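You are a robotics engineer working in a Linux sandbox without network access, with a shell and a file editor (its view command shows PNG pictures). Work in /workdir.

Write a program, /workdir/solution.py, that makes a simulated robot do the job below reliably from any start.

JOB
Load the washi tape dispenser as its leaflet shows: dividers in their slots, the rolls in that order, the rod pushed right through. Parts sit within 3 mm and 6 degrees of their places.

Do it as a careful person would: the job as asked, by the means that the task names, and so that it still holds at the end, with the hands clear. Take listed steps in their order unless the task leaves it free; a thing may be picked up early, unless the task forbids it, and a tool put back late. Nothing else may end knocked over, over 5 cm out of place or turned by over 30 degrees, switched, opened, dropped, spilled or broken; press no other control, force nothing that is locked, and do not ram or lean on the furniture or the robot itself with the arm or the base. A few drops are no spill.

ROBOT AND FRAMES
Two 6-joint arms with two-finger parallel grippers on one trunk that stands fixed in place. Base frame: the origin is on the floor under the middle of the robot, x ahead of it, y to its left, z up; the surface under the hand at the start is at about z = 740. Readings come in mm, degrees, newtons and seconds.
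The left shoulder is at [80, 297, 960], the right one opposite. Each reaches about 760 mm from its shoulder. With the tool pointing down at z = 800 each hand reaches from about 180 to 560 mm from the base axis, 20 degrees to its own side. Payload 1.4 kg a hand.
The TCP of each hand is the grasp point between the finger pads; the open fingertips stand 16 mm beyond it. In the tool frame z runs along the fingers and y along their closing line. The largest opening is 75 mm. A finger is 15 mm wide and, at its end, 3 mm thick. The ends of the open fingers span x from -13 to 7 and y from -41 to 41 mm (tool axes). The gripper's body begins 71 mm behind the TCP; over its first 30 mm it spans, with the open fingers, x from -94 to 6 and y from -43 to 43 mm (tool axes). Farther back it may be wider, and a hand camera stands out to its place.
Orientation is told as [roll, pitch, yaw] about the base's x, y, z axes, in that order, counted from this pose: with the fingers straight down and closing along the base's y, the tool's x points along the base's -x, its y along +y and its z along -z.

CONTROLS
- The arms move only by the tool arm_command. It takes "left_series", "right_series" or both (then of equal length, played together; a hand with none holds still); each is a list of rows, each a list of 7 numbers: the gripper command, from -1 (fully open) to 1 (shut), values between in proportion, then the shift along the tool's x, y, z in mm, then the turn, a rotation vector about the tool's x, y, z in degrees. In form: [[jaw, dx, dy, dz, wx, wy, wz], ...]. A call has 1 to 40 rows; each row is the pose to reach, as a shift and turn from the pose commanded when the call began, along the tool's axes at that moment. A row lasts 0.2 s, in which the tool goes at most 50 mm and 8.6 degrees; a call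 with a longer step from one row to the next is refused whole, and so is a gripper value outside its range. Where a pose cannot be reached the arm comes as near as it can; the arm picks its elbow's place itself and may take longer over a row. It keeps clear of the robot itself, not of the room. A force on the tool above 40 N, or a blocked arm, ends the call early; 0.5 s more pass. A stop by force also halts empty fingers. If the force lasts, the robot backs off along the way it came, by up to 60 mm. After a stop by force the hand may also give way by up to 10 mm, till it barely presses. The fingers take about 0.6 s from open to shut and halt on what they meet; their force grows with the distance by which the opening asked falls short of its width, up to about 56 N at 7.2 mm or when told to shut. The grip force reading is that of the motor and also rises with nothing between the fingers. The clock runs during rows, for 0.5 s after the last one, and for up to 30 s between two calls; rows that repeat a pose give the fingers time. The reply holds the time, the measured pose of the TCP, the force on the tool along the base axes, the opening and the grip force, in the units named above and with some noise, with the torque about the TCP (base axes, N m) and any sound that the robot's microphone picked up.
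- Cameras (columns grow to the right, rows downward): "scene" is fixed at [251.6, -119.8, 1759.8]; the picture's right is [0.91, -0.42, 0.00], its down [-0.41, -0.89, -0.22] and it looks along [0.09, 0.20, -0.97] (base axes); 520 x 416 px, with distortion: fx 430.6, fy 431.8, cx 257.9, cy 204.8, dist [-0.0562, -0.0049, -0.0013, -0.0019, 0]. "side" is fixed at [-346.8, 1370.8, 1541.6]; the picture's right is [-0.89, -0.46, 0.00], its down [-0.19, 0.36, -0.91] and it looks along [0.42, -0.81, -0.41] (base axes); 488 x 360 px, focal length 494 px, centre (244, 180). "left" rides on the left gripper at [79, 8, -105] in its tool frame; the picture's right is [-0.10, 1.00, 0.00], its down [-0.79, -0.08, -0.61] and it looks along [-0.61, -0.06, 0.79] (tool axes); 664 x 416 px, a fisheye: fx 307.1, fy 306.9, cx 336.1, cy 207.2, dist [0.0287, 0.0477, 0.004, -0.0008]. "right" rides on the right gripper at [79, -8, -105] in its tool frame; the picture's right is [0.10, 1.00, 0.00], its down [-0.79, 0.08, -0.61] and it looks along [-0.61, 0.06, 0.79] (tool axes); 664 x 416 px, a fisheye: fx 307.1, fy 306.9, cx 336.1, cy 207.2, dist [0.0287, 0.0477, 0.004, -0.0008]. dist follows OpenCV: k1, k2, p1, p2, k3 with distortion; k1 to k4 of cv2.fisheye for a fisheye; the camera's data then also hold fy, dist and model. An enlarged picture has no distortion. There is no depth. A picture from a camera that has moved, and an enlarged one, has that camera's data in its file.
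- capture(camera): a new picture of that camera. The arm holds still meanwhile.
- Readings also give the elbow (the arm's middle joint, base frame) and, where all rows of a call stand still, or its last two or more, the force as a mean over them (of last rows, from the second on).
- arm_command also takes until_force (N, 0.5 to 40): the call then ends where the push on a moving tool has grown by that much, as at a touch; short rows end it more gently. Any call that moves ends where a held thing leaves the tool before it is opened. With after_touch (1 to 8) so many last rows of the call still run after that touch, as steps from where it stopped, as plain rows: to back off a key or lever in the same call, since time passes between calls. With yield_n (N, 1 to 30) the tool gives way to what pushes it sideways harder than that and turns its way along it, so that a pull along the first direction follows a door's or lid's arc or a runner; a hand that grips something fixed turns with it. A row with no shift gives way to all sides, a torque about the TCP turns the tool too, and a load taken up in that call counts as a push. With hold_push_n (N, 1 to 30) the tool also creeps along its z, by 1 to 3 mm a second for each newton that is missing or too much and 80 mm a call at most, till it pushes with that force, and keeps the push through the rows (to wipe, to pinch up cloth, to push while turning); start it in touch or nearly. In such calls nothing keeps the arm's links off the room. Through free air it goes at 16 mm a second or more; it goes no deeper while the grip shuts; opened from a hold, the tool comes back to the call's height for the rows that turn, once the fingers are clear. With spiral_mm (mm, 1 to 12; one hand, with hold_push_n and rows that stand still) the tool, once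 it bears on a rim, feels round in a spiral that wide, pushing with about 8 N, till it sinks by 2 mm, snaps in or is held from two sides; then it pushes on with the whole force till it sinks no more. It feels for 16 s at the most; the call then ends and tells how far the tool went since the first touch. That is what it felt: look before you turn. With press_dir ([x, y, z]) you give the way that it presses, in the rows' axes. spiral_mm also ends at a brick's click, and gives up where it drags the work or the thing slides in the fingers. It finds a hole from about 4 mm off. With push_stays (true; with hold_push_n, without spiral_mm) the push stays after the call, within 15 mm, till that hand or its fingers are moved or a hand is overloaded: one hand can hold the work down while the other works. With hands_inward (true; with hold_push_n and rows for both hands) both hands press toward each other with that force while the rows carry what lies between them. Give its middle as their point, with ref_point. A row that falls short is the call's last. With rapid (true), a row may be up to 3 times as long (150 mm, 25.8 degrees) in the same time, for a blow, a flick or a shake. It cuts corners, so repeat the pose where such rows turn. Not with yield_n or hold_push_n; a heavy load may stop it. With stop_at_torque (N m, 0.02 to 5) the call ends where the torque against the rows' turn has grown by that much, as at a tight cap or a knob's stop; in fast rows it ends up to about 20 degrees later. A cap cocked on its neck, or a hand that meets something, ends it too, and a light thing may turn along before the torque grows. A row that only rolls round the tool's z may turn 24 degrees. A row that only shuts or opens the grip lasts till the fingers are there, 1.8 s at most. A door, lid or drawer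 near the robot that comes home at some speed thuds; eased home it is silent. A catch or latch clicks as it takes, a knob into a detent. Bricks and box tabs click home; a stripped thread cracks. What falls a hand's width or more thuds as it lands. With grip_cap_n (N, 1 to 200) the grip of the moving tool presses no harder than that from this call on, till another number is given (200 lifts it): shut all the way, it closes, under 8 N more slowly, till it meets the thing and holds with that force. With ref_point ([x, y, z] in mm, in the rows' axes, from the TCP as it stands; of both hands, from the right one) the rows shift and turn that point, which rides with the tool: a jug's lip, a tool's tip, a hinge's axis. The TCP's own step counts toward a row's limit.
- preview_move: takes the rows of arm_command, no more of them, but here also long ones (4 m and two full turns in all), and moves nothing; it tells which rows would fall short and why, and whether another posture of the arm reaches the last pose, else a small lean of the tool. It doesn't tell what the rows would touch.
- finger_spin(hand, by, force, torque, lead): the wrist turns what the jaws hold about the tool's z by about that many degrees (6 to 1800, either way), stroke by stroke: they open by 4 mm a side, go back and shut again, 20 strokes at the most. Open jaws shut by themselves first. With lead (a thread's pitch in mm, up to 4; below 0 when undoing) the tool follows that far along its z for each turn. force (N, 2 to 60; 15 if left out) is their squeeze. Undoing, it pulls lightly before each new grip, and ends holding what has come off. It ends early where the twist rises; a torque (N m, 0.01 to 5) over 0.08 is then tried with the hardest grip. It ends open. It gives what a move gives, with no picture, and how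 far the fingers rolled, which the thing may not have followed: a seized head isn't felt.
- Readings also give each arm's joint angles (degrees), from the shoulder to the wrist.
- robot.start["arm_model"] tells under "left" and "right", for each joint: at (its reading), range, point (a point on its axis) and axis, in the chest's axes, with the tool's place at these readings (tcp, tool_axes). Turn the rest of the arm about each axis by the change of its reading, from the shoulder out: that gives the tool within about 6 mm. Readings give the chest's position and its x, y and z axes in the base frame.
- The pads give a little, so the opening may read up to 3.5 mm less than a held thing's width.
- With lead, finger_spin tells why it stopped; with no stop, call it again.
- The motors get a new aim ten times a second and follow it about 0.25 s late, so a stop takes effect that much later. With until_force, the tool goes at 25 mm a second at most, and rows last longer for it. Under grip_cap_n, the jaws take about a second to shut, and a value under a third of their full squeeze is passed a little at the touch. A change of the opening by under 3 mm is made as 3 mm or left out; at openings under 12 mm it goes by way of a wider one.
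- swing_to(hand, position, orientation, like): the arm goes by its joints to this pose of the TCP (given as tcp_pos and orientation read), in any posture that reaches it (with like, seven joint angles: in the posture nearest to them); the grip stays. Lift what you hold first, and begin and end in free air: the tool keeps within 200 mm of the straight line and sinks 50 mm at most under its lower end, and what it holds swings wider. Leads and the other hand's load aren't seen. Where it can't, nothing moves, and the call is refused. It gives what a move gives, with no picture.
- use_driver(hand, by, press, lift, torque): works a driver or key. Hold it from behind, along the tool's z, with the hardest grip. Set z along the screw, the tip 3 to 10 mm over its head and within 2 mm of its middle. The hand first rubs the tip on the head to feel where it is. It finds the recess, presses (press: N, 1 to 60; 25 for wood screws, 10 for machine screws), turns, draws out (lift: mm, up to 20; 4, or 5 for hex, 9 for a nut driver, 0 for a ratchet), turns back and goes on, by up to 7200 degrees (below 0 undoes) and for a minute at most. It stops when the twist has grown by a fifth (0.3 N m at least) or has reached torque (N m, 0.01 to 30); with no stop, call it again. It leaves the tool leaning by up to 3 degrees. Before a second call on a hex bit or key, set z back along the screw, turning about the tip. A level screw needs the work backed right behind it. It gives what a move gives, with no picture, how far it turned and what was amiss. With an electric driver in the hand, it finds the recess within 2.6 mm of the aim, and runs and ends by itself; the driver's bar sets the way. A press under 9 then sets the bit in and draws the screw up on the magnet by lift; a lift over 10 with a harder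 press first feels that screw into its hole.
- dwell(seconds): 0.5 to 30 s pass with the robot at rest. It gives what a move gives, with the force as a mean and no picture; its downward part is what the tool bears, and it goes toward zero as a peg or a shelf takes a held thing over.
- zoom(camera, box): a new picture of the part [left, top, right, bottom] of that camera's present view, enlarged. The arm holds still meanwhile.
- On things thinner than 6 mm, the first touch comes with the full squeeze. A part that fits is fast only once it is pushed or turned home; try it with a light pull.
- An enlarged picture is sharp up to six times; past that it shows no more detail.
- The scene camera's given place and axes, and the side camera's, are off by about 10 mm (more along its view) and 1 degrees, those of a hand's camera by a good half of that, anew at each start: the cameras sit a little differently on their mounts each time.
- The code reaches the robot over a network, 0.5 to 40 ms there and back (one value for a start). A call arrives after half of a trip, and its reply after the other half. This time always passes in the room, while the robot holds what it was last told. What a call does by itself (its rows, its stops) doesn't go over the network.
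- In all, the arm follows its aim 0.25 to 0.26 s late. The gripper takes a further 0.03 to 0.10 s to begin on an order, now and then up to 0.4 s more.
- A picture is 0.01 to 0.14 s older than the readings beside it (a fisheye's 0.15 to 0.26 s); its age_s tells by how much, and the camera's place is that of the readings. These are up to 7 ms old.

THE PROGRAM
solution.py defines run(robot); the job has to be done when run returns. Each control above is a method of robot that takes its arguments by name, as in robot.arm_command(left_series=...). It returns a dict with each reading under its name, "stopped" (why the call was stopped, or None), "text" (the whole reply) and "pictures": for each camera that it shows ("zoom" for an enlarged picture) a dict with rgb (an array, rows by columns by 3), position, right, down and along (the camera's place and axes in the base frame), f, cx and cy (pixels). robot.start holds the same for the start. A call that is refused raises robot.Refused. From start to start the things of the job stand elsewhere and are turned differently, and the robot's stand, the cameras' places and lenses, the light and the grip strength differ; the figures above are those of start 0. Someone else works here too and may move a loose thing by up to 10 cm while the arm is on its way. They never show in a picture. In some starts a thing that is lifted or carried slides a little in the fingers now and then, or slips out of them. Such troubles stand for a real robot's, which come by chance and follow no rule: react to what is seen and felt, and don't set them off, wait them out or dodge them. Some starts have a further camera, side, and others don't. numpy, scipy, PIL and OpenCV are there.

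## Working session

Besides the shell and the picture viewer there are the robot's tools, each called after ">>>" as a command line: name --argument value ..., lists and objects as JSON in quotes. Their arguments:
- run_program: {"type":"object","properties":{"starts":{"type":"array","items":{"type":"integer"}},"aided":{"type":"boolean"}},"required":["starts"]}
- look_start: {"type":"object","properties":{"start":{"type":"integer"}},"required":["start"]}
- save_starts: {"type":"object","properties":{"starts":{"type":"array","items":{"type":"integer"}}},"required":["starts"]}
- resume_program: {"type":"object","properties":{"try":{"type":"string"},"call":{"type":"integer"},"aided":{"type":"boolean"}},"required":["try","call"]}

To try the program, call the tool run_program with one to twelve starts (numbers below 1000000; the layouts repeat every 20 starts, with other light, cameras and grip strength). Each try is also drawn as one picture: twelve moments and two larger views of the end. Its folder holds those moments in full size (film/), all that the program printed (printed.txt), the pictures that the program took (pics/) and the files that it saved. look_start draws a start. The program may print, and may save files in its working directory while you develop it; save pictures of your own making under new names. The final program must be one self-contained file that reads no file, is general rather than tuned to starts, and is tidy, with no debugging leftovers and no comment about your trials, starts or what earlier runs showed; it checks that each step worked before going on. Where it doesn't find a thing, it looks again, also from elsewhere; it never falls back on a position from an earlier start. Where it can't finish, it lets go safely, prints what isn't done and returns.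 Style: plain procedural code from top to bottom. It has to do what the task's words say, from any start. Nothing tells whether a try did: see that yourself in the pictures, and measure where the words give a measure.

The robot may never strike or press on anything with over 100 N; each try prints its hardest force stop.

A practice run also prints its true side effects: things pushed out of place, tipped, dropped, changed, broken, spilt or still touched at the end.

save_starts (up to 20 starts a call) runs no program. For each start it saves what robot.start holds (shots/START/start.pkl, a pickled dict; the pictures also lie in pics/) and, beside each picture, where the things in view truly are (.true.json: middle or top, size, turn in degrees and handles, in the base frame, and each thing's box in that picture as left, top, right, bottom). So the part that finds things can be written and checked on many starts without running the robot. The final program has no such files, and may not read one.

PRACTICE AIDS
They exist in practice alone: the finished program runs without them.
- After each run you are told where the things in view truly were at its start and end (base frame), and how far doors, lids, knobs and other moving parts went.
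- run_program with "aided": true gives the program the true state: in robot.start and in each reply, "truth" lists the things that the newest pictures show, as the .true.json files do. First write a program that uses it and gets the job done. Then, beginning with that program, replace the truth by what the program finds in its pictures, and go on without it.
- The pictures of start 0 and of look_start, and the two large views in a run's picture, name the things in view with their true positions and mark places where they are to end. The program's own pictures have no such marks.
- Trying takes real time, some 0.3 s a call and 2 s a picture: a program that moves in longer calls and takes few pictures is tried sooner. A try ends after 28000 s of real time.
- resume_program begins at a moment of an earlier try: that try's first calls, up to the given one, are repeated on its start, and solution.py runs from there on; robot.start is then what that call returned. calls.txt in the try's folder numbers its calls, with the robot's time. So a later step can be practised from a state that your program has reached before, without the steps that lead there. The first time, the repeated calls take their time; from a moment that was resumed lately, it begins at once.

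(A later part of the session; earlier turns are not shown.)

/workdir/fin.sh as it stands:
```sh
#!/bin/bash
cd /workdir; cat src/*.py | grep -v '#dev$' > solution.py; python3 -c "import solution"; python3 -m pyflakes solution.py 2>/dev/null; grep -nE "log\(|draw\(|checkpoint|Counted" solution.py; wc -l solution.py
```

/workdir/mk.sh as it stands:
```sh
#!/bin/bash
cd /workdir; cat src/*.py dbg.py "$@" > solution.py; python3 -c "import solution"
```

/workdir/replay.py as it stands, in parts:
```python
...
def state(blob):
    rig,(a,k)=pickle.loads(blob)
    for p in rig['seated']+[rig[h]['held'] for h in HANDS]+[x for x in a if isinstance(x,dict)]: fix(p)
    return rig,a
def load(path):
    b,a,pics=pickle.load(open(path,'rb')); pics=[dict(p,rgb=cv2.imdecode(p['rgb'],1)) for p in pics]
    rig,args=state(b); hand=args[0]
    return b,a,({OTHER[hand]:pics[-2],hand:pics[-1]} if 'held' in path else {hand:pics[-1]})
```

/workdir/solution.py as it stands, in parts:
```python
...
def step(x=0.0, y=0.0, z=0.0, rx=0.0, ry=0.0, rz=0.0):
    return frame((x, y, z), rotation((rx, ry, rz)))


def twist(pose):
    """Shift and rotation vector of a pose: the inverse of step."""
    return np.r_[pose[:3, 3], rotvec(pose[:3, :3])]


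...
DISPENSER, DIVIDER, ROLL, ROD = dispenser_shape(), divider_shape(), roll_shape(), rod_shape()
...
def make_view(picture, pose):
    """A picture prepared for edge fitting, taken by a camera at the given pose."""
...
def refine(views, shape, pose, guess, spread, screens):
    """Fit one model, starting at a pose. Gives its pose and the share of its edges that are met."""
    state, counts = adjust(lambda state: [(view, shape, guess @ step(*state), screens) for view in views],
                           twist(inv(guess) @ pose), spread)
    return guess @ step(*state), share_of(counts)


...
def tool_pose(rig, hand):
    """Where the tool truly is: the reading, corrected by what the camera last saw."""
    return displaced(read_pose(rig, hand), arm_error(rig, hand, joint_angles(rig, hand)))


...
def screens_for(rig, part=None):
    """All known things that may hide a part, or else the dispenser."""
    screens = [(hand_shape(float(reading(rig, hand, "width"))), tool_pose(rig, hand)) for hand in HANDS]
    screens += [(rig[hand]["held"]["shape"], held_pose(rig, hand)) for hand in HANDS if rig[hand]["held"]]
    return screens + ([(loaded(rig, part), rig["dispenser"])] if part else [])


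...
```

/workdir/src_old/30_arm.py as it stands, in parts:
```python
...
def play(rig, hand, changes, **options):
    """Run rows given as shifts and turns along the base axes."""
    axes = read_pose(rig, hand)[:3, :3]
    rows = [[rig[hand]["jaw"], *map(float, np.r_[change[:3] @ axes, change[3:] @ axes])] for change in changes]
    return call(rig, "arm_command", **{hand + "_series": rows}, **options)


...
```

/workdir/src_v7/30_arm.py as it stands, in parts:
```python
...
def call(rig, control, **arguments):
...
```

```bash
cd /workdir && sed -n 935,1490p solution.py
```

```text
# ---------------------------------------------------------------- holding and steering a part

# What a part's entries mean:
#   place, seat, tolerance: its pose now and at the end, in the dispenser's frame, and how near is near enough
#   middle, height, radius, turns, yaw step: how it is looked for as it stands on the board
#   thickness, opening, squeeze, aim: how it is gripped, and how nearly the fingers have to be placed for that
#   sway: how far it may be turned as it stands
#   play, swivels: how far it may shift and turn in the fingers, and the turns that are tried when it has slid
#   lead: the point of it that is steered

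def new_divider(y):
    return {"name": "divider", "shape": DIVIDER, "hand": "right", "colour": "dark wood", "place": None,
            "seat": step(0, y, SLOT_FLOOR), "tolerance": (2.5, 2.5, 2, 5, 5, 5),
            "middle": (0, 0, 24), "height": 24, "radius": 28, "turns": 180, "yaw step": 10,
            "thickness": 4, "opening": 22, "squeeze": 45, "aim": (2.5, 1.2, 2), "sway": (1.5, 1.5, 3),
            "play": (3, 0.7, 3, 1, 4, 1), "swivels": range(-24, 25, 4), "lead": (0, 0, 0)}


def new_roll(colour, y):
    return {"name": colour + " roll", "shape": ROLL, "hand": "left", "colour": colour, "place": None,
            "seat": step(0, y, 37), "tolerance": (3, 3.5, 3, 6, 90, 6),
            "middle": (0, 0, 0), "height": 23, "radius": 25, "turns": 180, "yaw step": 10,
            "thickness": 20, "opening": 38, "squeeze": 20, "aim": (2.5, 2, 1.3), "sway": (1.5, 0.01, 3),
            "play": (3, 1, 3, 1.5, 0.01, 1.5), "swivels": [0], "lead": (0, 0, 0)}


def new_rod():
    return {"name": "rod", "shape": ROD, "hand": "right", "colour": "wood", "place": None, "depth": None,
            "middle": (0, 52.5, 0), "height": 18, "radius": 72, "turns": 360, "yaw step": 4,
            "thickness": 24, "opening": 36, "squeeze": 45, "aim": (1.5, 2, 1.5), "sway": (1.5, 0.01, 3),
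            "play": (1, 3, 3, 4, 0.01, 2), "swivels": range(-20, 21, 2), "lead": (0, ROD_LENGTH, 0)}


def check_hold(rig, hand):
    part = rig[hand]["held"]
    if not 0.55 * part["thickness"] < reading(rig, hand, "width") < part["thickness"] + 5:
        raise Trouble("the " + part["name"] + " is not in the fingers")


def sight_held(rig, hand, holes=()):
    """Fit a hand and its load to both hands' pictures, the load's axis passing the holes at these y.

    Gives the load's twist in the dispenser's frame.
    """
    check_hold(rig, hand)
    part, tool, grip = rig[hand]["held"], tool_pose(rig, hand), rig[hand]["grip"]
    shape, dispenser, body = part["shape"], rig["dispenser"], loaded(rig)
    points = apply(tool @ grip, shape["corners"])
    side = watch(rig, OTHER[hand], 5, points)
    own = look(rig, hand, np.vstack([dispenser_points(dispenser), points]), 5)
    fingers = hand_shape(float(reading(rig, hand, "width")))

    def load_pose(state):
        return tool @ step(*state[:6]) @ grip @ step(*state[6:])

    def scene(state):
        moved, pose = tool @ step(*state[:6]), load_pose(state)
        view = dict(own, pose=moved @ rig[hand]["mount"])
        return [(view, body, dispenser, [(fingers, moved), (shape, pose)]),
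                (view, shape, pose, [(fingers, moved), (body, dispenser)]),
                (side, shape, pose, [(fingers, moved), (body, dispenser)])]

    def ties(state):
        middles = apply(inv(load_pose(state)) @ dispenser, np.reshape([(0, y, AXIS_Z) for y in holes], (-1, 3)))
        return middles[:, ::2].ravel() / 0.06

    def best_fit(starts, play):
        spread = np.r_[2.5, 2.5, 2.5, 1, 1, 1, play]
        fits = [adjust(scene, start, spread, ties) for start in starts]
        return max(fits, key=lambda fit: sum(share_of([count]) for count in fit[1]))

    def state_of(moved, slid=frame()):
        return np.r_[twist(inv(tool) @ moved), twist(slid)]

    sightings = scene(np.zeros(12))
    seen, share = fit_dispenser(own, body, dispenser, sightings[0][3], 5)
    by_own = dispenser @ inv(seen) @ tool
    by_side = best_poses(best_shifts(*sightings[2], 5), 1)[0] @ inv(grip)
    state, counts = best_fit([state_of(start) for start in (tool, by_own, by_side)], part["play"])
    if not holes and (worst_share(counts) < 0.55 or np.abs(state).max() > 1.5):
        start = by_own if share > 0.5 else tool
        slides = [slide for turn in part["swivels"] for slide in best_slides(scene(state_of(start))[1:], start, turn)]
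        starts = [state_of(start, inv(grip) @ change @ grip) for change in best_poses(slides, 6)]
        state, counts = best_fit([state] + starts, [4 * play if play >= 3 else play for play in part["play"]])
    if share_of(counts[1:]) < 0.3 or (not holes and worst_share(counts[1:]) < 0.35):
        raise Trouble("the " + part["name"] + " is not to be seen in the fingers")
    correct(rig, hand, tool @ step(*state[:6]))
    rig[hand]["grip"] = grip @ step(*state[6:])
    return in_dispenser(rig, held_pose(rig, hand))


def carry(rig, hand, place, pace=20.0):
    """Bring the held part to a pose given in the dispenser's frame."""
    move(rig, hand, rig["dispenser"] @ place @ inv(rig[hand]["grip"]), pace)
    check_hold(rig, hand)


def bring(rig, hand, place):
    """Carry the held part to a pose above the dispenser, and take new bearings there."""
    carry(rig, hand, place)
    watch(rig, hand, 30)
    sight_held(rig, hand)


def steer(rig, hand, place, tolerance, tries=5):
    """Carry and look until the held part's leading point is at its place within the tolerances."""
    lead = frame(rig[hand]["held"]["lead"])
    for _ in range(tries):
        carry(rig, hand, place, 8)
        found = sight_held(rig, hand)
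        if (np.abs(twist(step(*found) @ lead) - twist(place @ lead)) < tolerance).all():
            break
    return found


def sight_loose(rig, hand, part, span):
    """Find a loose part near where it was last seen, in this hand's own reckoning. Gives its pose."""
    guess = rig["dispenser"] @ part["place"]
    view = look(rig, hand, apply(guess, part["shape"]["corners"]), 14 + 1.5 * span)
    screens, least = screens_for(rig, part), 0.5
    if part["shape"] is ROLL:
        view, least = without_stripes(view), 0.43
    trials = swings(view, guess, (-4, 0, 4) if span > 6 else [0], 1 + np.linspace(-span, span, 7) / 140)
    sway = np.multiply(part["sway"], 2 if span > 6 else 1)
    pose, share = locate([view], part["shape"], guess, (span, span, span, *sway), screens, trials, span)
    if share < least or not right_colour(rig, hand, view, part, pose):
        raise Trouble("the " + part["name"] + " is not where it was")
    part["place"] = inv(rig["dispenser"]) @ pose
    return pose


def close_in(rig, hand, part, grasp):
    """Bring the open fingers round a part that was just seen, and grip it."""
    for _ in range(5):
        move(rig, hand, rig["dispenser"] @ part["place"] @ grasp, 8)
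        miss = np.abs(inv(sight_loose(rig, hand, part, 5)) @ tool_pose(rig, hand) - grasp)[:3, 3]
        if (miss < part["aim"]).all():
            break
    if miss.max() > 5:
        raise Trouble("the fingers do not get round the " + part["name"])
    grip = inv(tool_pose(rig, hand)) @ rig["dispenser"] @ part["place"]
    grip[1, 3] = inv(grasp)[1, 3]
    set_jaws(rig, hand, 0, grip_cap_n=part["squeeze"])
    rig[hand].update(held=part, grip=grip, source=read_pose(rig, hand) @ grip)
    check_hold(rig, hand)


def pick(rig, hand, part, grasp):
    """Come down on a part under the camera's eye, grip it and lift it clear."""
    rig[hand]["jaw"] = 1 - part["opening"] / 37.5
    travel(rig, hand, rig["dispenser"] @ part["place"] @ grasp @ step(z=-65))
    move(rig, hand, sight_loose(rig, hand, part, 20) @ grasp @ step(z=-32), 12)
    sight_loose(rig, hand, part, 5)
    close_in(rig, hand, part, grasp)
    lift(rig, hand, 24, 8)
    check_hold(rig, hand)
    lift(rig, hand, 56)


def fetch(rig, part, grasps, places, enough):
    """Have a part in a hand, by the first grasp that leaves the joints enough room. Gives the hand."""
    for hand in HANDS:
        if rig[hand]["held"] is part:
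            return hand
    if part["place"] is None:
        find_part(rig, part)
    hand = "left" if part["place"][1, 3] > 0 and part["shape"] is not ROD else "right"
    poses = [rig["dispenser"] @ place for place in [part["place"], shifted(part["place"], (0, 0, 70))] + places]
    rooms = [min(leeway(rig, hand, pose @ grasp) for pose in poses) for grasp in grasps]
    if max(rooms) < -3:
        raise Trouble("the " + part["name"] + " is out of reach")
    take_post(rig, OTHER[hand])
    pick(rig, hand, part, grasps[int(np.argmax(np.minimum(rooms, enough)))])
    return hand


def let_go(rig, hand, width):
    rig[hand]["held"]["place"] = inv(rig["dispenser"]) @ held_pose(rig, hand)
    rig[hand]["held"] = None
    set_jaws(rig, hand, width)


def rests(rig, hand, views, part):
    """Whether a part rests at its seat, by one view from this hand above it and one from the side."""
    seat, screens = rig["dispenser"] @ part["seat"], screens_for(rig, part)
    fits = [refine(views, part["shape"], seat @ step(0, y, z), seat, (2, 2, 6, *part["sway"]), screens)
            for y in (0, -1.5, 1.5) for z in (0, 4, 9, 16)]
    pose, share = max(fits, key=lambda fit: fit[1])
    seen = share > 0.4 and right_colour(rig, hand, views[0], part, pose)
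    part["place"] = inv(rig["dispenser"]) @ pose if seen else None
    return seen and (np.abs(twist(inv(seat) @ pose)) < part["tolerance"]).all()


def confirm_seat(rig, hand, part):
    """Lift the open hand off a part, and see that it has come to rest at its seat."""
    for rise in (45, 25):
        lift(rig, hand, rise, 10)
        points = apply(rig["dispenser"] @ part["seat"], part["shape"]["corners"])
        if rests(rig, hand, [watch(rig, eye, 6, points) for eye in (hand, OTHER[hand])], part):
            return rig["seated"].append(part)
    raise Trouble("the " + part["name"] + " does not sit at its place")


def strays(rig, parts):
    """Look the dispenser over. Gives those of the parts that are not at their seats."""
    take_bearings(rig)
    travel(rig, "left", rig["dispenser"] @ frame((-20, 20, 135), tool_axes(0, 15)))
    views, lost = [watch(rig, hand, 30) for hand in HANDS], []
    for part in parts:
        rig["seated"] = [other for other in rig["seated"] if other is not part]
        (rig["seated"] if rests(rig, "left", views, part) else lost).append(part)
    return lost


# ---------------------------------------------------------------- dividers and rolls

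LEANS = (25, 30, 35, 40, 45, 15, 5)


def lower_corners(rig, hand):
    """The held divider's near and far lower corner in the dispenser's frame."""
    return apply(inv(rig["dispenser"]) @ held_pose(rig, hand), [(-28, 0, 0), (28, 0, 0)])


def feel_slot(rig, hand, corner, stride, reaches):
    """Bear lightly on a lower corner, and stride to and fro by these reaches in y until it sinks."""
    start, axes = lower_corners(rig, hand), rig["dispenser"][:3, :3]
    for reach in (0, *reaches):
        for _ in range(9):
            moved, force = lower_corners(rig, hand) - start, reading(rig, hand, "contact_force")[2]
            if start[corner, 2] + moved[corner, 2] < SLOT_TOP - 2:
                return
            if moved[corner, 1] / reach > 1 if reach else force > 3:
                break
            shift = axes @ (-0.4 * moved[corner, 0], 0, np.clip(0.6 * (force - 4), -2, 2))
            turn = axes @ (0, 0.5 * (moved[1, 2] - moved[0, 2]), 0)
            play(rig, hand, ramp(np.r_[shift, turn] + np.sign(reach) * stride, 3, 3))


def set_divider(rig, part):
    """Feel a pitched divider's far corner into the slot, then its near corner, and press it down upright."""
    y = part["seat"][1, 3]
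    grasps = [frame((2, 0, 41), tool_axes(0, lean)) for lean in LEANS]
    hand = fetch(rig, part, grasps, [part["seat"], step(0, y, 76)], 18)
    bring(rig, hand, step(0, y, 76))
    steer(rig, hand, step(-3, y, 60, ry=5), (3, 2, 3, 1.5, 2, 1.5))
    forces = [3, 5, 8, 14, 22]
    for attempt in range(14):
        near, far = lower_corners(rig, hand)
        reaches = np.array([3, -3, 5, -5]) * (-1) ** attempt
        if max(near[2], far[2]) < SLOT_FLOOR + 1.2 or not forces:
            break
        if far[2] > SLOT_TOP - 1.3:
            steer(rig, hand, step(-3, y, 30.5, ry=5), (1.6, 1.5, 1.8, 1, 1.5, 1))
            feel_slot(rig, hand, 1, np.r_[1.5 * rig["dispenser"][:3, 1], 0, 0, 0], reaches)
        elif near[2] > SLOT_TOP - 1.3:
            steer(rig, hand, step(1.2, (near[1] + far[1]) / 2, 24.7, ry=4.5), (1.5, 2, 1.3, 2, 1, 3), 3)
            feel_slot(rig, hand, 0, np.r_[0, 0, 0, 1.5 * tool_pose(rig, hand)[:3, 2]], reaches)
        else:
            upright = step(0, y, near[2]) @ inv(rig[hand]["grip"])
            change = gap(upright, inv(rig["dispenser"]) @ tool_pose(rig, hand)) * (1, 0.5, 0, 1, 1, 0.5)
            press(rig, hand, ramp(change, 16, 7) + zigzag((0, 2, 0, 0, 0, 0), 16), forces.pop(0))
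        sight_held(rig, hand)
    if lower_corners(rig, hand)[:, 2].mean() > SLOT_FLOOR + 2:
        raise Trouble("the divider does not go down its slot")
    let_go(rig, hand, 15)
    confirm_seat(rig, hand, part)


def ease_down(rig, hand, y, height):
    """Sink the held part in short steps, each only while it is in line. Gives whether it came down unhindered."""
    for _ in range(24):
        _, aside, above = in_dispenser(rig, held_pose(rig, hand))[:3] - (0, y, height)
        if above < 1 or reading(rig, hand, "contact_force")[2] > 7.5:
            break
        carry(rig, hand, step(0, y, height + above - (2.5 if abs(aside) < 0.9 else 0)))
    return sight_held(rig, hand)[2] < height + 3


def set_roll(rig, part):
    """Hold a roll by its rim, lower it between the dividers, and let it settle."""
    y = part["seat"][1, 3]
    grasps = [frame((0, 0, 9.5), tool_axes(0, lean)) @ step(-3, 0, -16) for lean in LEANS]
    hand = fetch(rig, part, grasps, [step(0, y, 45), step(0, y, 99)], 18)
    bring(rig, hand, step(0, y, 99))
    for _ in range(4):
        steer(rig, hand, step(0, y, 85), (2, 1.2, 2.5, 1.2, 90, 1.2))
        if ease_down(rig, hand, y, 73):
            break
    else:
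        raise Trouble("the " + part["name"] + " does not get between the dividers")
    tips = apply(inv(rig[hand]["grip"]), box_corners((-8.3, 6), (0,), (16,)))
    low = max(AXIS_Z + 1, WALL_TOP + 2 - tips[:, 2].min())
    steer(rig, hand, step(0, y, low + 5), (2, 2, 2.5, 2, 90, 2), 3)
    found = steer(rig, hand, step(0, y, low), (2, 0.7, 1.5, 2, 90, 2))
    if found[2] > low + 6 or abs(found[1] - y) > 4:
        raise Trouble("the " + part["name"] + " does not go down between the dividers")
    let_go(rig, hand, 26)
    confirm_seat(rig, hand, part)


# ---------------------------------------------------------------- the rod

def rod_at(depth, spin=0.0):
    """The rod's pose with its tip this far past the outside of the near wall."""
    return step(0, depth - WALL_Y - ROD_LENGTH, AXIS_Z, ry=spin)


def knob_grasp(lean, spin):
    return step(ry=spin) @ frame((0, -12, -5.5), tool_axes(90, 0, lean)) @ step(1, 0, -16)


def easiest_spin(rig, grasp, depths):
    """The turn about the rod's axis that leaves the joints most room at these depths."""
    upright = np.degrees(np.arctan2(grasp[0, 2], -grasp[2, 2]))
    return max((upright + turn for turn in (0, -12, 12, -24)), key=lambda spin: min(
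        20, *(leeway(rig, "right", rig["dispenser"] @ rod_at(depth, spin) @ grasp) for depth in depths)))


def brace(rig):
    """Hook the left fingertips over the far wall, clear of the roll, and lean on it so that the dispenser stays put."""
    tip = rig["dispenser"] @ frame((-19, WALL_Y - 0.4, WALL_TOP - 1), tool_axes(0, 24, -28)) @ step(-6, 0, -16)
    rig["left"]["jaw"] = 1 - 5 / 37.5
    travel(rig, "left", tip @ step(z=-45))
    watch(rig, "left", 30)
    for back in (18, 7, 7, 7, 7):
        move(rig, "left", tip @ step(z=-back), 10)
        watch(rig, "left", 5)
        if norm(twist(inv(tip) @ tool_pose(rig, "left"))[:3] + (0, 0, 7)) < 1.5:
            break
    rig["braced"] = True
    play(rig, "left", np.zeros((18, 6)), hold_push_n=22, push_stays=True)
    watch(rig, "left", 10)
    if reading(rig, "left", "contact_force")[2] < 10 or norm(gap(tip, tool_pose(rig, "left"))[:3]) > 9:
        raise Trouble("the left hand has no hold on the dispenser")


def unbrace(rig):
    """Take the left hand off the wall; the first bit may be cut short as the fingers come free."""
    if rig["braced"]:
        rig["braced"] = False
        clear = tool_pose(rig, "left") @ step(z=-50)
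        play(rig, "left", ramp(0.5 * gap(clear, tool_pose(rig, "left")), 6, 5))
        move(rig, "left", clear, 10)


def sight_tip(rig, part):
    """The depth of the rod that the right hand holds or pushes, and how far its tip lies off the holes' axis."""
    if rig["right"]["held"]:
        sight_held(rig, "right", [y for y in (-62, -PITCH) if y + 3 < (part["depth"] or 0) - WALL_Y])
    else:
        watch(rig, "right", 6)
    x, y, z = apply(inv(rig["dispenser"]) @ held_pose(rig, "right"), part["lead"])
    depth, aside = y + WALL_Y, np.array([x, z - AXIS_Z])
    if part["depth"] or (depth > 6 and norm(aside) < 2.5):
        part["depth"] = depth
    return depth, aside


def aim_rod(rig, part, spin, aside):
    """Bring the tip before the hole. Each move ends along the rod, so the joints' friction acts as in the push."""
    goal = rig["dispenser"] @ shifted(rod_at(-1.5, spin), (aside[0], 0, aside[1]))
    back = np.r_[-9 * rig["dispenser"][:3, 1], 0, 0, 0]
    for _ in range(8):
        change = gap(goal @ inv(rig["right"]["grip"]), tool_pose(rig, "right"))
        play(rig, "right", np.vstack([ramp(change + back, 4, 3), change + back - ramp(back, 6, 5)]))
        depth, seen = sight_tip(rig, part)
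        if norm(seen - aside) < 1 and abs(depth + 1.5) < 2.5:
            break


def push_rod(rig, part, spin, goal, extra, most):
    """Push the rod to a depth and by some extra strokes, but with no more than most newtons at the mouth.

    The wrist bends under the load, so each stroke also sets the hand straight and gives way to side
    forces; where the tip is held up, the knob is wiggled. In the end the load is taken off the arm.
    """
    depth, gain, push = in_dispenser(rig, held_pose(rig, "right"))[1] + WALL_Y + ROD_LENGTH, 0.0, 0.0
    line, grip = rig["dispenser"] @ rod_at(0, spin), rig["right"]["grip"]
    axes, way, knob = (line @ inv(grip))[:3, :3], line[:3, 1], (0, -15, 0)
    wiggle = np.vstack([zigzag((0, 0, -4, 2.5, 0, 0), 12), zigzag((4, 0, 0, 0, 0, 2), 8), np.zeros(6)])
    start, sent = tool_pose(rig, "right"), np.zeros(6)
    try:
        for _ in range(50):
            straight = frame(apply(line, knob) - axes @ apply(rig["right"]["grip"], knob), axes)
            change, force = gap(straight, tool_pose(rig, "right")), reading(rig, "right", "contact_force")
            change -= np.clip(change, -0.3, 0.3)
            if part["depth"]:
                change[:3] += 0.6 * (force - np.clip(force, -4, 4))
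            change[:3] += way * (np.clip(min(2 * gain, goal - depth), 7 if push < 26 else 4, 14) - way @ change[:3])
            sent += change
            rows = ramp(change, 7, 6)
            if part["depth"] and gain < 2.5 and push > 14 and depth < goal:
                rows = np.vstack([rows, change + wiggle])
            if play(rig, "right", rows)["stopped"]:
                start = None
                raise Trouble("the push on the rod was stopped")
            reached, aside = sight_tip(rig, part)
            depth, gain, push = reached, reached - depth, -way @ reading(rig, "right", "contact_force")
            extra -= depth >= goal
            if extra < 0 or push > (34 if part["depth"] else most) or (not part["depth"] and norm(aside) > 3.2):
                break
    finally:
        if start is not None:
            play(rig, "right", ramp(gap(tool_pose(rig, "right"), start) - sent, 12, 11))


def measure_rod(rig, part):
    """Look down on the knob with the empty right hand, and see how deep the rod lies."""
    part["place"] = rod_at(part["depth"])
    clear_view(rig, "right")
    travel(rig, "right", rig["dispenser"] @ frame((-20, part["place"][1, 3], 135), tool_axes(0, 16)))
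    watch(rig, "right", 30)
    sight_loose(rig, "right", part, 14)
    part["depth"] = part["place"][1, 3] + WALL_Y + ROD_LENGTH


def start_rod(rig, part):
    """Take the rod by its knob, leaning so that the camera sees its tip, and push it half way in."""
    grasps = [knob_grasp(lean, spin) for lean in (25, 20, 15, 10) for spin in (0, 12, -12, 24)]
    fetch(rig, part, grasps, [], 7)
    spin = easiest_spin(rig, inv(rig["right"]["grip"]), (-20, 90))
    bring(rig, "right", shifted(rod_at(-22, spin), (0, 0, 50)))
    steer(rig, "right", rod_at(-12, spin), (2, 3, 2, 1.5, 90, 1.5))
    brace(rig)
    for x, z, most in ((0, 0, 16), (0, 0, 22), (0, -2, 22), (0, 2, 22), (0, 0, 30), (1.5, 0, 30), (-1.5, 0, 30)):
        aim_rod(rig, part, spin, (x, z))
        push_rod(rig, part, spin, 70, 0, most)
        if part["depth"]:
            let_go(rig, "right", 42)
            return move(rig, "right", tool_pose(rig, "right") @ step(z=-40), 8)
        carry(rig, "right", rod_at(-8, spin), 4)
        sight_held(rig, "right")
    raise Trouble("the rod does not find its hole")


def drive_rod(rig, part):
    """Push on the knob's end with the side of the shut fingertips until the knob meets the wall."""
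    thumbs = [frame((0, -20, -2), tool_axes(0, lean, 13)) @ step(1, -2.8, -16) for lean in (20, 30, 10, 40)]
    thumb = max(thumbs, key=lambda thumb: min(15, *(leeway(rig, "right", rig["dispenser"] @ rod_at(depth) @ thumb)
                                                    for depth in (part["depth"], ROD_LENGTH + 40))))
    rig["right"].update(jaw=1.0, grip=inv(thumb))
    behind = rig["dispenser"] @ rod_at(part["depth"] - 9) @ thumb
    for height in (40, 0, 0):
        move(rig, "right", shifted(behind, (0, 0, height)), 10)
        watch(rig, "right", 10)
    push_rod(rig, part, 0, ROD_LENGTH - 1, 2, 34)
    move(rig, "right", shifted(tool_pose(rig, "right"), -12 * rig["dispenser"][:3, 1]), 6)
    lift(rig, "right", 50)


def set_rod(rig, part):
    """Start the rod and drive it home, while the left hand holds the dispenser."""
    if part["depth"] is None:
        start_rod(rig, part)
    measure_rod(rig, part)
    if part["depth"] < ROD_LENGTH - 1.5:
        if not rig["braced"] or reading(rig, "left", "contact_force")[2] < 10:
            unbrace(rig)
            brace(rig)
        drive_rod(rig, part)
    unbrace(rig)
    measure_rod(rig, part)
    if part["depth"] < ROD_LENGTH - 1.5:
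        raise Trouble("the rod is not right through")


# ---------------------------------------------------------------- the job

def back_off(rig):
    """Get both hands up and away after a step has failed. A held part comes along unless it may be stuck."""
    for hand in HANDS[::-1]:
        part, width = rig[hand]["held"], float(reading(rig, hand, "width"))
        if part and part.get("depth"):
            let_go(rig, hand, 44)
        elif part and part["shape"] is DIVIDER and lower_corners(rig, hand)[:, 2].mean() < SLOT_TOP - 4:
            let_go(rig, hand, 15)
        elif part and not 0.55 * part["thickness"] < width < part["thickness"] + 5:
            let_go(rig, hand, max(width + 8, part["opening"]))
        elif part and part["shape"] is ROD:
            play(rig, hand, ramp(np.r_[-15 * rig["dispenser"][:3, 1], 0, 0, 0], 6, 5))
        for _ in range(2):
            rise = max(5, BOARD_Z + 160 - tool_pose(rig, hand)[2, 3])
            if not play(rig, hand, ramp([0, 0, rise, 0, 0, 0], 14, 13))["stopped"]:
                break
    rig["braced"] = False


def put_back(rig, hand):
    """Lower a held part to where the arm's readings say that it was taken from, and let go of it there."""
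    part, goal = rig[hand]["held"], rig[hand]["source"] @ inv(rig[hand]["grip"])
    rig[hand]["offsets"] = np.zeros(12)
    travel(rig, hand, shifted(goal, (0, 0, 60)))
    for height in (30, 20, 15, 12, 9, 6, 3, 0):
        move(rig, hand, shifted(goal, (0, 0, height)), 5)
        if reading(rig, hand, "contact_force")[2] > 8:
            break
    let_go(rig, hand, part["opening"])
    lift(rig, hand, 100, 10)
    part["place"] = None


def persist(rig, work, part):
    """Set a part; after a failure, get clear, look at the table anew and try again, in the end with a new grip."""
    for attempt in range(6):
        try:
            holders = [hand for hand in HANDS if rig[hand]["held"]]
            if holders and attempt == 3:
                put_back(rig, holders[0])
            if attempt and (holders or part["shape"] is ROD):
                take_bearings(rig)
            elif attempt and not strays(rig, [part]):
                return
            return work(rig, part)
        except Trouble as trouble:
            print(f"Setting the {part['name']} failed: {trouble}.")
            back_off(rig)
            part["place"] = None
    raise Trouble("the " + part["name"] + " could not be set")


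def run(robot):
    rig = new_rig(robot)
    undone = ["reading the leaflet", "the dividers", "the rolls", "the rod"]
    try:
        find_dispenser(rig)
        order = read_leaflet(rig)
        undone.pop(0)
        dividers = [new_divider(y) for y in (PITCH, 0, -PITCH)]
        for divider in dividers:
            persist(rig, set_divider, divider)
        undone.pop(0)
        rolls = [new_roll(colour, bay * PITCH) for colour, bay in zip(order, (1.5, 0.5, -0.5, -1.5))]
        for roll in rolls:
            persist(rig, set_roll, roll)
        for roll in strays(rig, rolls):
            persist(rig, set_roll, roll)
        undone.pop(0)
        persist(rig, set_rod, new_rod())
        undone = ["the last look at the parts"]
        undone = ["the " + part["name"] for part in strays(rig, dividers + rolls)]
        if undone:
            raise Trouble("a part has left its seat")
        print("Done: the dispenser holds its dividers, the rolls", ", ".join(order), "and the rod.")
    except Trouble as trouble:
        print(f"Stopped, as {trouble}. Not done: {', '.join(undone)}.")
    for hand in HANDS:
        try:
            if rig[hand]["held"]:
                put_back(rig, hand)
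            clear_view(rig, hand)
            travel(rig, hand, rig[hand]["home"])
        except Trouble as trouble:
            print(f"The {hand} hand could not get clear: {trouble}.")
```

```bash
cd /workdir && cat x_rec.py x_div.py t20.py replay.py dbg.py | head -220; ls runs/035_start95/*.pkl | head -40
```

```text
RECORD=True
RECORD=True
def set_roll(rig,part): rig["seated"].append(part)
def set_rod(rig,part): pass
_strays=strays
def strays(rig,parts): return _strays(rig,parts) if len(parts)==1 else []
from replay import *
import solution as S
from multiprocessing import Pool
def one(path):
    cv2.setNumThreads(1)
    b,a,pics=load(path); rig,args=state(b); hand,part,span=args
    if part['shape'] is not ROLL: return None
    true,targs=state(a); want=true['dispenser']@targs[1]['place']
    out=[]
    for mm in (0,):
        rig,args=state(b); hand,part,span=args; pic=pics[hand]
        guess=rig['dispenser']@part['place']; eye=(tool_pose(rig,hand)@rig[hand]['mount'])
        k=int(mm*pic['f']/norm(guess[:3,3]-eye[:3,3]))//2*2+1
        rig['robot']=Fake({hand:dict(pic,rgb=cv2.morphologyEx(pic['rgb'],cv2.MORPH_OPEN,np.ones((k,k))))}); LOG.clear()
        try: pose=S.sight_loose(rig,*args)
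        except Trouble: pass
        l=[l for l in LOG if l[0]=='loose'][0]; pose=guess@step(*l[3])
        masks=colour_masks(pic['rgb'],rig[hand]['gains']); inside=hull_mask(project(pic,apply(inv(eye)@pose,ROLL['corners'])),masks['pink'].shape)
        out.append((l[2],(masks[part['colour']]&inside).sum()/inside.sum(),*twist(inv(want)@pose)[:3],k))
    return path[9:21],part['colour'],span,np.array(out)
if __name__=='__main__':
    res=[r for r in Pool(2).map(one,sorted(glob.glob('runs/0[23][09]*/r*loose.pkl'))) if r]
    pickle.dump(res,open('/tmp/t20.pkl','wb'))
    for c in ROLL_COLOURS:
        x=np.array([r[3] for r in res if r[1]==c]); print(c,len(x))
        for j in range(1): print('  share',np.percentile(x[:,j,0],[0,5,50]).round(2),'fill',np.percentile(x[:,j,1],[0,5,50]).round(2),'dpos med',np.median(x[:,j,2:5],0).round(2),'p90',np.percentile(np.abs(x[:,j,2:5]),90,axis=0).round(2))
    for r in res:
        if np.abs(r[3][:,2:5]).max()>2.5 or r[3][:,0].min()<0.52: print(r[:3],*[q.round(2) for q in r[3]])
import pickle,glob,sys,time,re,os
import numpy as np, cv2
import solution as S
from solution import *
S.RECORD=False
LOG=[]
S.log=lambda *a: LOG.append(a)
S.draw=lambda *a,**k: None
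class Fake:
    fake=1
    class Refused(Exception): pass
    def __init__(s,pics): s.pics=pics
    def zoom(s,camera,box): return {'pictures':{'zoom':s.pics[camera]}}
SHAPES={'divider':'DIVIDER','roll':'ROLL','rod':'ROD'}
def fix(part):
    if part:
        k=part['name'].split()[-1]; new={'divider':lambda:new_divider(0),'roll':lambda:new_roll(part['colour'],0),'rod':new_rod}[k]()
        part.update({a:b for a,b in new.items() if a not in('place','seat','depth')})
def state(blob):
    rig,(a,k)=pickle.loads(blob)
    for p in rig['seated']+[rig[h]['held'] for h in HANDS]+[x for x in a if isinstance(x,dict)]: fix(p)
    return rig,a
def load(path):
    b,a,pics=pickle.load(open(path,'rb')); pics=[dict(p,rgb=cv2.imdecode(p['rgb'],1)) for p in pics]
    rig,args=state(b); hand=args[0]
    return b,a,({OTHER[hand]:pics[-2],hand:pics[-1]} if 'held' in path else {hand:pics[-1]})
# ---- development only
import time as _time
_LOG=[]
def log(*a):
    s=' '.join(np.array2string(x,precision=2,suppress_small=True,max_line_width=200) if isinstance(x,np.ndarray) else (f'{x:.2f}' if isinstance(x,(float,np.floating)) else str(x)) for x in a)
    with open('log.txt','a') as f: f.write(s+'\n')
_N=[0]
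def draw(view,items,name,screens=()):
    im=view['lens']['rgb'][:,:,::-1].copy()
    for (shape,pose),col in zip(items,[(0,0,255),(0,255,0),(255,0,255),(0,255,255)]*3):
        p,w=visible_edges(view,shape,pose,[s for s in screens if s[0] is not shape])
        if len(p):
            for u,v in edge_pixels(view,pose,p,w)[0]: cv2.circle(im,(int(u*16),int(v*16)),14,col,-1,shift=4)
    _N[0]+=1; cv2.imwrite(f'o{_N[0]:03d}_{name}.jpg',im,[1,88])
def truth(robot,name):
    t=robot.start['truth']
    t=t['things'] if isinstance(t,dict) else t
    return [x for x in t if name in x['name']]
import pickle as _pickle
class Counted:
    def __init__(s,robot,n=0): s.r=robot; s.n=n; s.pics=[]; s.fake=0; s.start=robot.start; s.Refused=robot.Refused
    def __getattr__(s,name):
        f=getattr(s.r,name)
        def g(**k):
            s.n+=1
            r=f(**k)
            if name=='zoom': s.pics=s.pics[-3:]+[r['pictures']['zoom']]
            return r
        return g
def checkpoint(rig,name):
    d={k:v for k,v in rig.items() if k!='robot'}; d['n']=rig['robot'].n
    d['readings']={k:v for k,v in d['readings'].items() if k!='pictures'}
    _pickle.dump(d,open(f'cp_{name}.pkl','wb')); log('checkpoint',name,rig['robot'].n)
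def restore(robot,path):
    d=_pickle.load(open('/workdir/runs/'+path,'rb')); d['robot']=Counted(robot,d['n']); return d
def save_map(flat,masks,picture):
    im=flat.copy()//3
    for k,c in (('on board',(40,40,40)),('board',(0,90,110)),('pale',(255,255,255)),('wood',(200,120,0)),('dark wood',(120,60,0)),('pink',(255,0,255)),('yellow',(255,255,0)),('green',(0,255,0)),('blue',(0,0,255))): im[masks[k]&(masks['on board']|(k in ROLL_COLOURS))]=c
    _N[0]+=1; cv2.imwrite(f'o{_N[0]:03d}_map.jpg',np.vstack([flat,im])[:,:,::-1],[1,88])
RECORD=False
def _recorded(fn):
    def g(rig,*a,**k):
        if not RECORD or getattr(rig['robot'],'fake',0): return fn(rig,*a,**k)
        def snap(x):
            d={k:v for k,v in rig.items() if k!='robot'}; d['readings']={k:v for k,v in d['readings'].items() if k not in('pictures','text')}
            for h in HANDS: d[h]=dict(d[h],lens=dict(d[h]['lens'],rgb=np.zeros((*d[h]['lens']['rgb'].shape[:2],0),np.uint8)))
            return _pickle.dumps((d,x))
        before=snap((a,k)); rig['robot'].pics=[]; n=_N[0]+1
        try: return fn(rig,*a,**k)
        finally:
            pics=[dict(p,rgb=cv2.imencode('.jpg',p['rgb'],[1,97,cv2.IMWRITE_JPEG_SAMPLING_FACTOR,cv2.IMWRITE_JPEG_SAMPLING_FACTOR_444])[1]) for p in rig['robot'].pics]
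            _pickle.dump((before,snap((a,k)),pics),open(f'r{n:03d}_{fn.__name__}.pkl','wb'))
    return g
sight_held=_recorded(sight_held); sight_loose=_recorded(sight_loose)
runs/035_start95/cp_div.pkl
runs/035_start95/cp_rolls.pkl
runs/035_start95/r008_sight_loose.pkl
runs/035_start95/r009_sight_loose.pkl
runs/035_start95/r010_sight_loose.pkl
runs/035_start95/r011_sight_loose.pkl
runs/035_start95/r012_sight_loose.pkl
runs/035_start95/r013_sight_loose.pkl
runs/035_start95/r014_sight_loose.pkl
runs/035_start95/r021_sight_loose.pkl
runs/035_start95/r022_sight_loose.pkl
runs/035_start95/r023_sight_loose.pkl
runs/035_start95/r024_sight_loose.pkl
runs/035_start95/r025_sight_held.pkl
runs/035_start95/r027_sight_held.pkl
runs/035_start95/r029_sight_held.pkl
runs/035_start95/r031_sight_held.pkl
runs/035_start95/r033_sight_held.pkl
runs/035_start95/r035_sight_held.pkl
runs/035_start95/r037_sight_held.pkl
runs/035_start95/r039_sight_held.pkl
runs/035_start95/r041_sight_held.pkl
runs/035_start95/r049_sight_loose.pkl
runs/035_start95/r050_sight_loose.pkl
runs/035_start95/r051_sight_loose.pkl
runs/035_start95/r052_sight_loose.pkl
runs/035_start95/r053_sight_held.pkl
runs/035_start95/r055_sight_held.pkl
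runs/035_start95/r057_sight_held.pkl
runs/035_start95/r059_sight_held.pkl
runs/035_start95/r061_sight_held.pkl
runs/035_start95/r063_sight_held.pkl
runs/035_start95/r065_sight_held.pkl
runs/035_start95/r067_sight_held.pkl
runs/035_start95/r069_sight_held.pkl
runs/035_start95/r077_sight_loose.pkl
runs/035_start95/r078_sight_loose.pkl
runs/035_start95/r079_sight_loose.pkl
runs/035_start95/r080_sight_loose.pkl
runs/035_start95/r081_sight_loose.pkl
```

View /tmp/b.png

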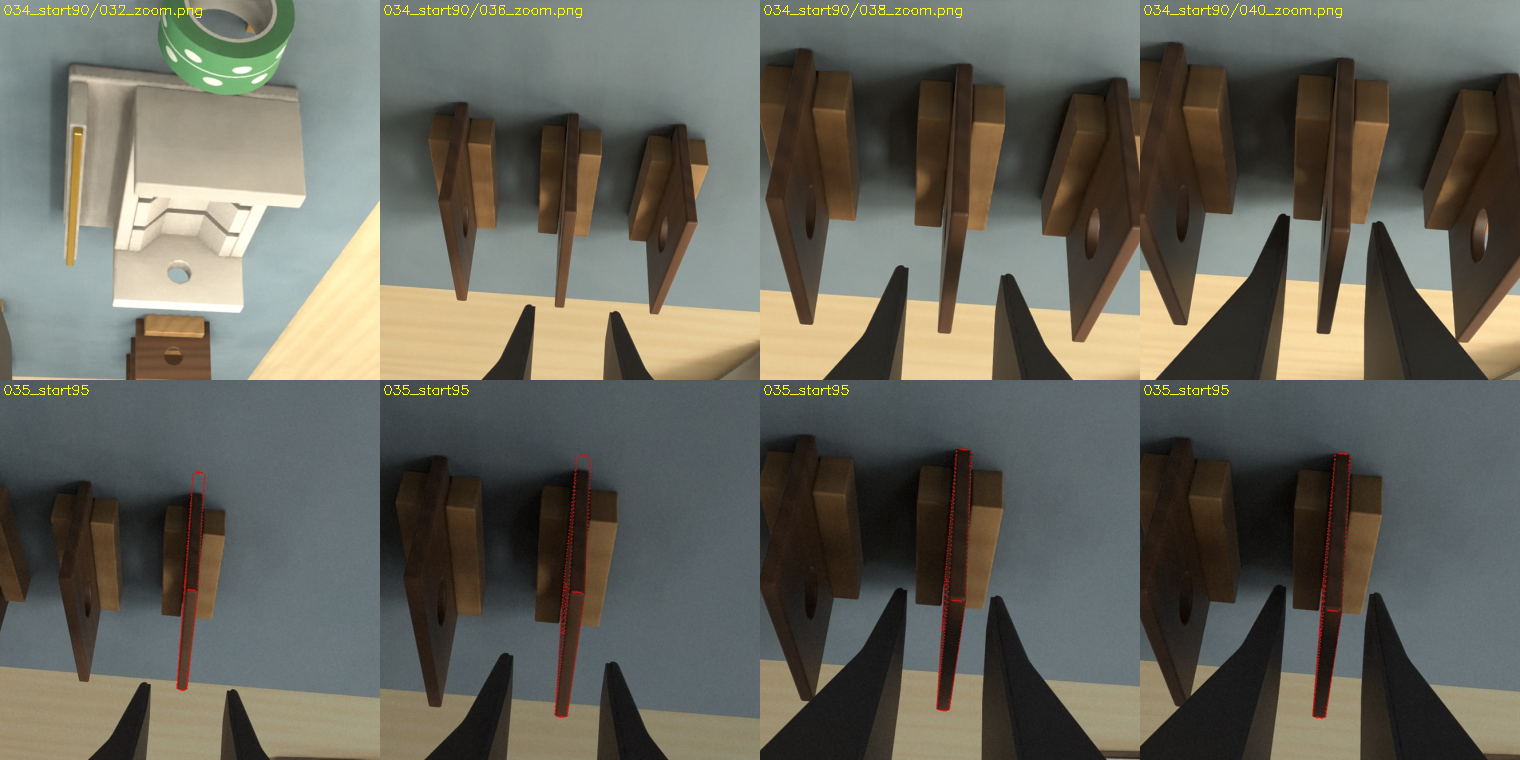

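```bash
cd /workdir && ./mk.sh && cat > t24.py <<'EOF'
from replay import *
import solution as S
for n in range(8,15):
    path=f'runs/035_start95/r{n:03d}_sight_loose.pkl'
    b,a,pics=load(path); rig,args=state(b); hand,part,span=args
    guess=rig['dispenser']@part['place']
    view=make_view(pics[hand],tool_pose(rig,hand)@rig[hand]['mount']); screens=screens_for(rig,part)
    true,targs=state(a); got=true['dispenser']@targs[1]['place']
    sway=np.multiply(part['sway'],2 if span>6 else 1)
    print(n,span,'got',twist(inv(guess)@got).round(1),'f',round(view['lens']['f']),'least',round(view['least'],2))
    res=[]
    for dx in range(-12,13,4):
        for dz in range(-12,13,4):
            eye=view['pose'][:3,3]
            p,s=refine([view],DIVIDER,got@step(dx,0,dz),guess,(span,span,span,*sway),screens)
            res.append((s,*twist(inv(got)@p)))
    res=np.array(sorted(res,reverse=True)); keep=[]
    for r in res:
        if all(norm(r[1:4]-k[1:4])>1.5 for k in keep): keep.append(r)
    for k in keep[:5]: print('    ',k.round(3)[0],k[1:].round(1))
EOF
python3 t24.py; cp final_v1.py solution.py
```

```text
8 20 got [-15.2  -1.6  11.4  -0.1   4.   -0.4] f 879 least 2.25
     0.759 [ 0. -0. -0. -0. -0.  0.]
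     0.709 [ 1.3  0.   1.6  0.  -2.2 -0. ]
     0.692 [ 8.1  0.   1.   0.  -3.5  0. ]
     0.639 [10.   0.   0.7  0.  -3.3  0. ]
     0.635 [13.6  0.   0.1  0.  -3.4  0. ]
9 5 got [ 6.7  0.7 -3.9  0.  -1.6 -0.1] f 1066 least 2.63
     0.741 [ 7.6  0.1 -2.6 -0.1 -3.4 -0.1]
     0.721 [ 6.7  0.2 -4.  -0.1  1.8 -0.1]
     0.72 [-0.1  0.   0.   0.   0.  -0. ]
     0.667 [ 4.   0.1  0.1  0.1  0.8 -0.2]
     0.642 [-2.2 -0.   0.4  0.   1.3  0. ]
10 5 got [ 8.8  0.4 -5.5 -0.4 -1.8 -0.2] f 967 least 2.77
     0.756 [-0. -0.  0.  0. -0. -0.]
     0.73 [-2.3  0.   1.4  0.1  2.8  0. ]
     0.729 [-5.3 -0.1  2.5  0.1  1.2  0.1]
     0.684 [-3.  -0.   3.   0.2  1.5 -0. ]
     0.649 [-4.5 -0.   4.2  0.3  2.8 -0.1]
11 5 got [-7.5  0.2  3.3  0.1  1.4  0.3] f 953 least 3.01
     0.773 [-0.  0.  0. -0.  0. -0.]
     0.759 [ 5.3 -0.  -1.8 -0.1  0.8  0. ]
     0.725 [ 4.2  0.   0.2  0.  -0.8  0. ]
     0.711 [ 7.3 -0.  -3.  -0.2 -1.5 -0.1]
     0.7 [ 6.7  0.  -1.4  0.  -3.7  0. ]
12 5 got [ 7.   1.3 -2.2  0.  -1.5  0. ] f 952 least 2.82
     0.772 [-0. -0.  0.  0.  0. -0.]
     0.752 [-4.5 -0.1  2.1  0.1  1.   0.1]
     0.751 [-2.4 -0.   1.4  0.1  2.8  0. ]
     0.586 [-7.2 -0.1  2.3  0.1  1.4  0.1]
     0.574 [-9.2 -0.1  2.6  0.2  1.5  0.1]
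13 5 got [-8.2  0.1  2.9  0.1  1.7  0.2] f 958 least 2.88
     0.77 [-0.1  0.   0.   0.   0.  -0. ]
     0.76 [ 5.2 -0.  -1.7 -0.   1.7  0. ]
     0.724 [ 4.6  0.   0.3  0.  -0.9  0. ]
     0.722 [ 8.2  0.  -3.4 -0.3 -1.8 -0.2]
     0.703 [ 6.5  0.  -0.8  0.  -3.2  0. ]
14 5 got [ 8.2 -0.1 -3.2 -0.2 -1.7 -0.2] f 963 least 2.81
     0.742 [-0. -0.  0. -0.  0.  0.]
     0.732 [-5.  -0.   2.3  0.1  1.1  0.1]
     0.731 [-2.5 -0.   1.5  0.1  2.9  0.1]
     0.714 [-0.9 -0.   1.4  0.1 -0.7 -0. ]
     0.712 [-6.4 -0.1  2.8  0.2  0.6  0.1]
```

```bash
cd /workdir && grep -n -B3 -A3 "miss.max() > 5" src/50_parts.py && grep -n -A8 "^def play" src/30_arm.py
```

```text
141-        miss = np.abs(inv(sight_loose(rig, hand, part, 5)) @ tool_pose(rig, hand) - grasp)[:3, 3]
142-        if (miss < part["aim"]).all():
143-            break
144:    if miss.max() > 5:
145-        raise Trouble("the fingers do not get round the " + part["name"])
146-    grip = inv(tool_pose(rig, hand)) @ rig["dispenser"] @ part["place"]
147-    grip[1, 3] = inv(grasp)[1, 3]
99:def play(rig, hand, changes, **options):
100-    """Run rows given as shifts and turns along the base axes."""
101-    axes = read_pose(rig, hand)[:3, :3]
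102-    rows = [[rig[hand]["jaw"], *map(float, np.r_[change[:3] @ axes, change[3:] @ axes])] for change in changes]
103-    reply = call(rig, "arm_command", **{hand + "_series": rows}, **options)
104-    log("NOTE", hand, reply["stopped"], rig["readings"]["time_s"]) if reply["stopped"] else 0  #dev
105-    log("NOTE short", hand, rig["readings"]["time_s"], reply["text"][max(0, reply["text"].find("out of reach") - 40):][:170].replace("\n", " ")) if "out of reach" in reply["text"] else 0  #dev
106-    return reply
107-
```

```bash
cd /workdir && python3 - <<'EOF'
p='src/50_parts.py'; s=open(p).read()
s=s.replace("    if miss.max() > 5:\n","    if (miss / part[\"aim\"]).max() > 4:\n"); open(p,'w').write(s)
p='src/30_arm.py'; L=open(p).read().split('\n')
i=[k for k,l in enumerate(L) if l.startswith('    reply = call(rig, "arm_command"')][0]
L[i:i+4]=['    return call(rig, "arm_command", **{hand + "_series": rows}, **options)']
open(p,'w').write('\n'.join(L))
EOF
./fin.sh && diff final_v1.py solution.py; cp solution.py final_v2.py; cp -r src src_v8
```

```text
1488 solution.py
552,553c552
<     reply = call(rig, "arm_command", **{hand + "_series": rows}, **options)
<     return reply
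---
>     return call(rig, "arm_command", **{hand + "_series": rows}, **options)
1074c1073
<     if miss.max() > 5:
---
>     if (miss / part["aim"]).max() > 4:
```

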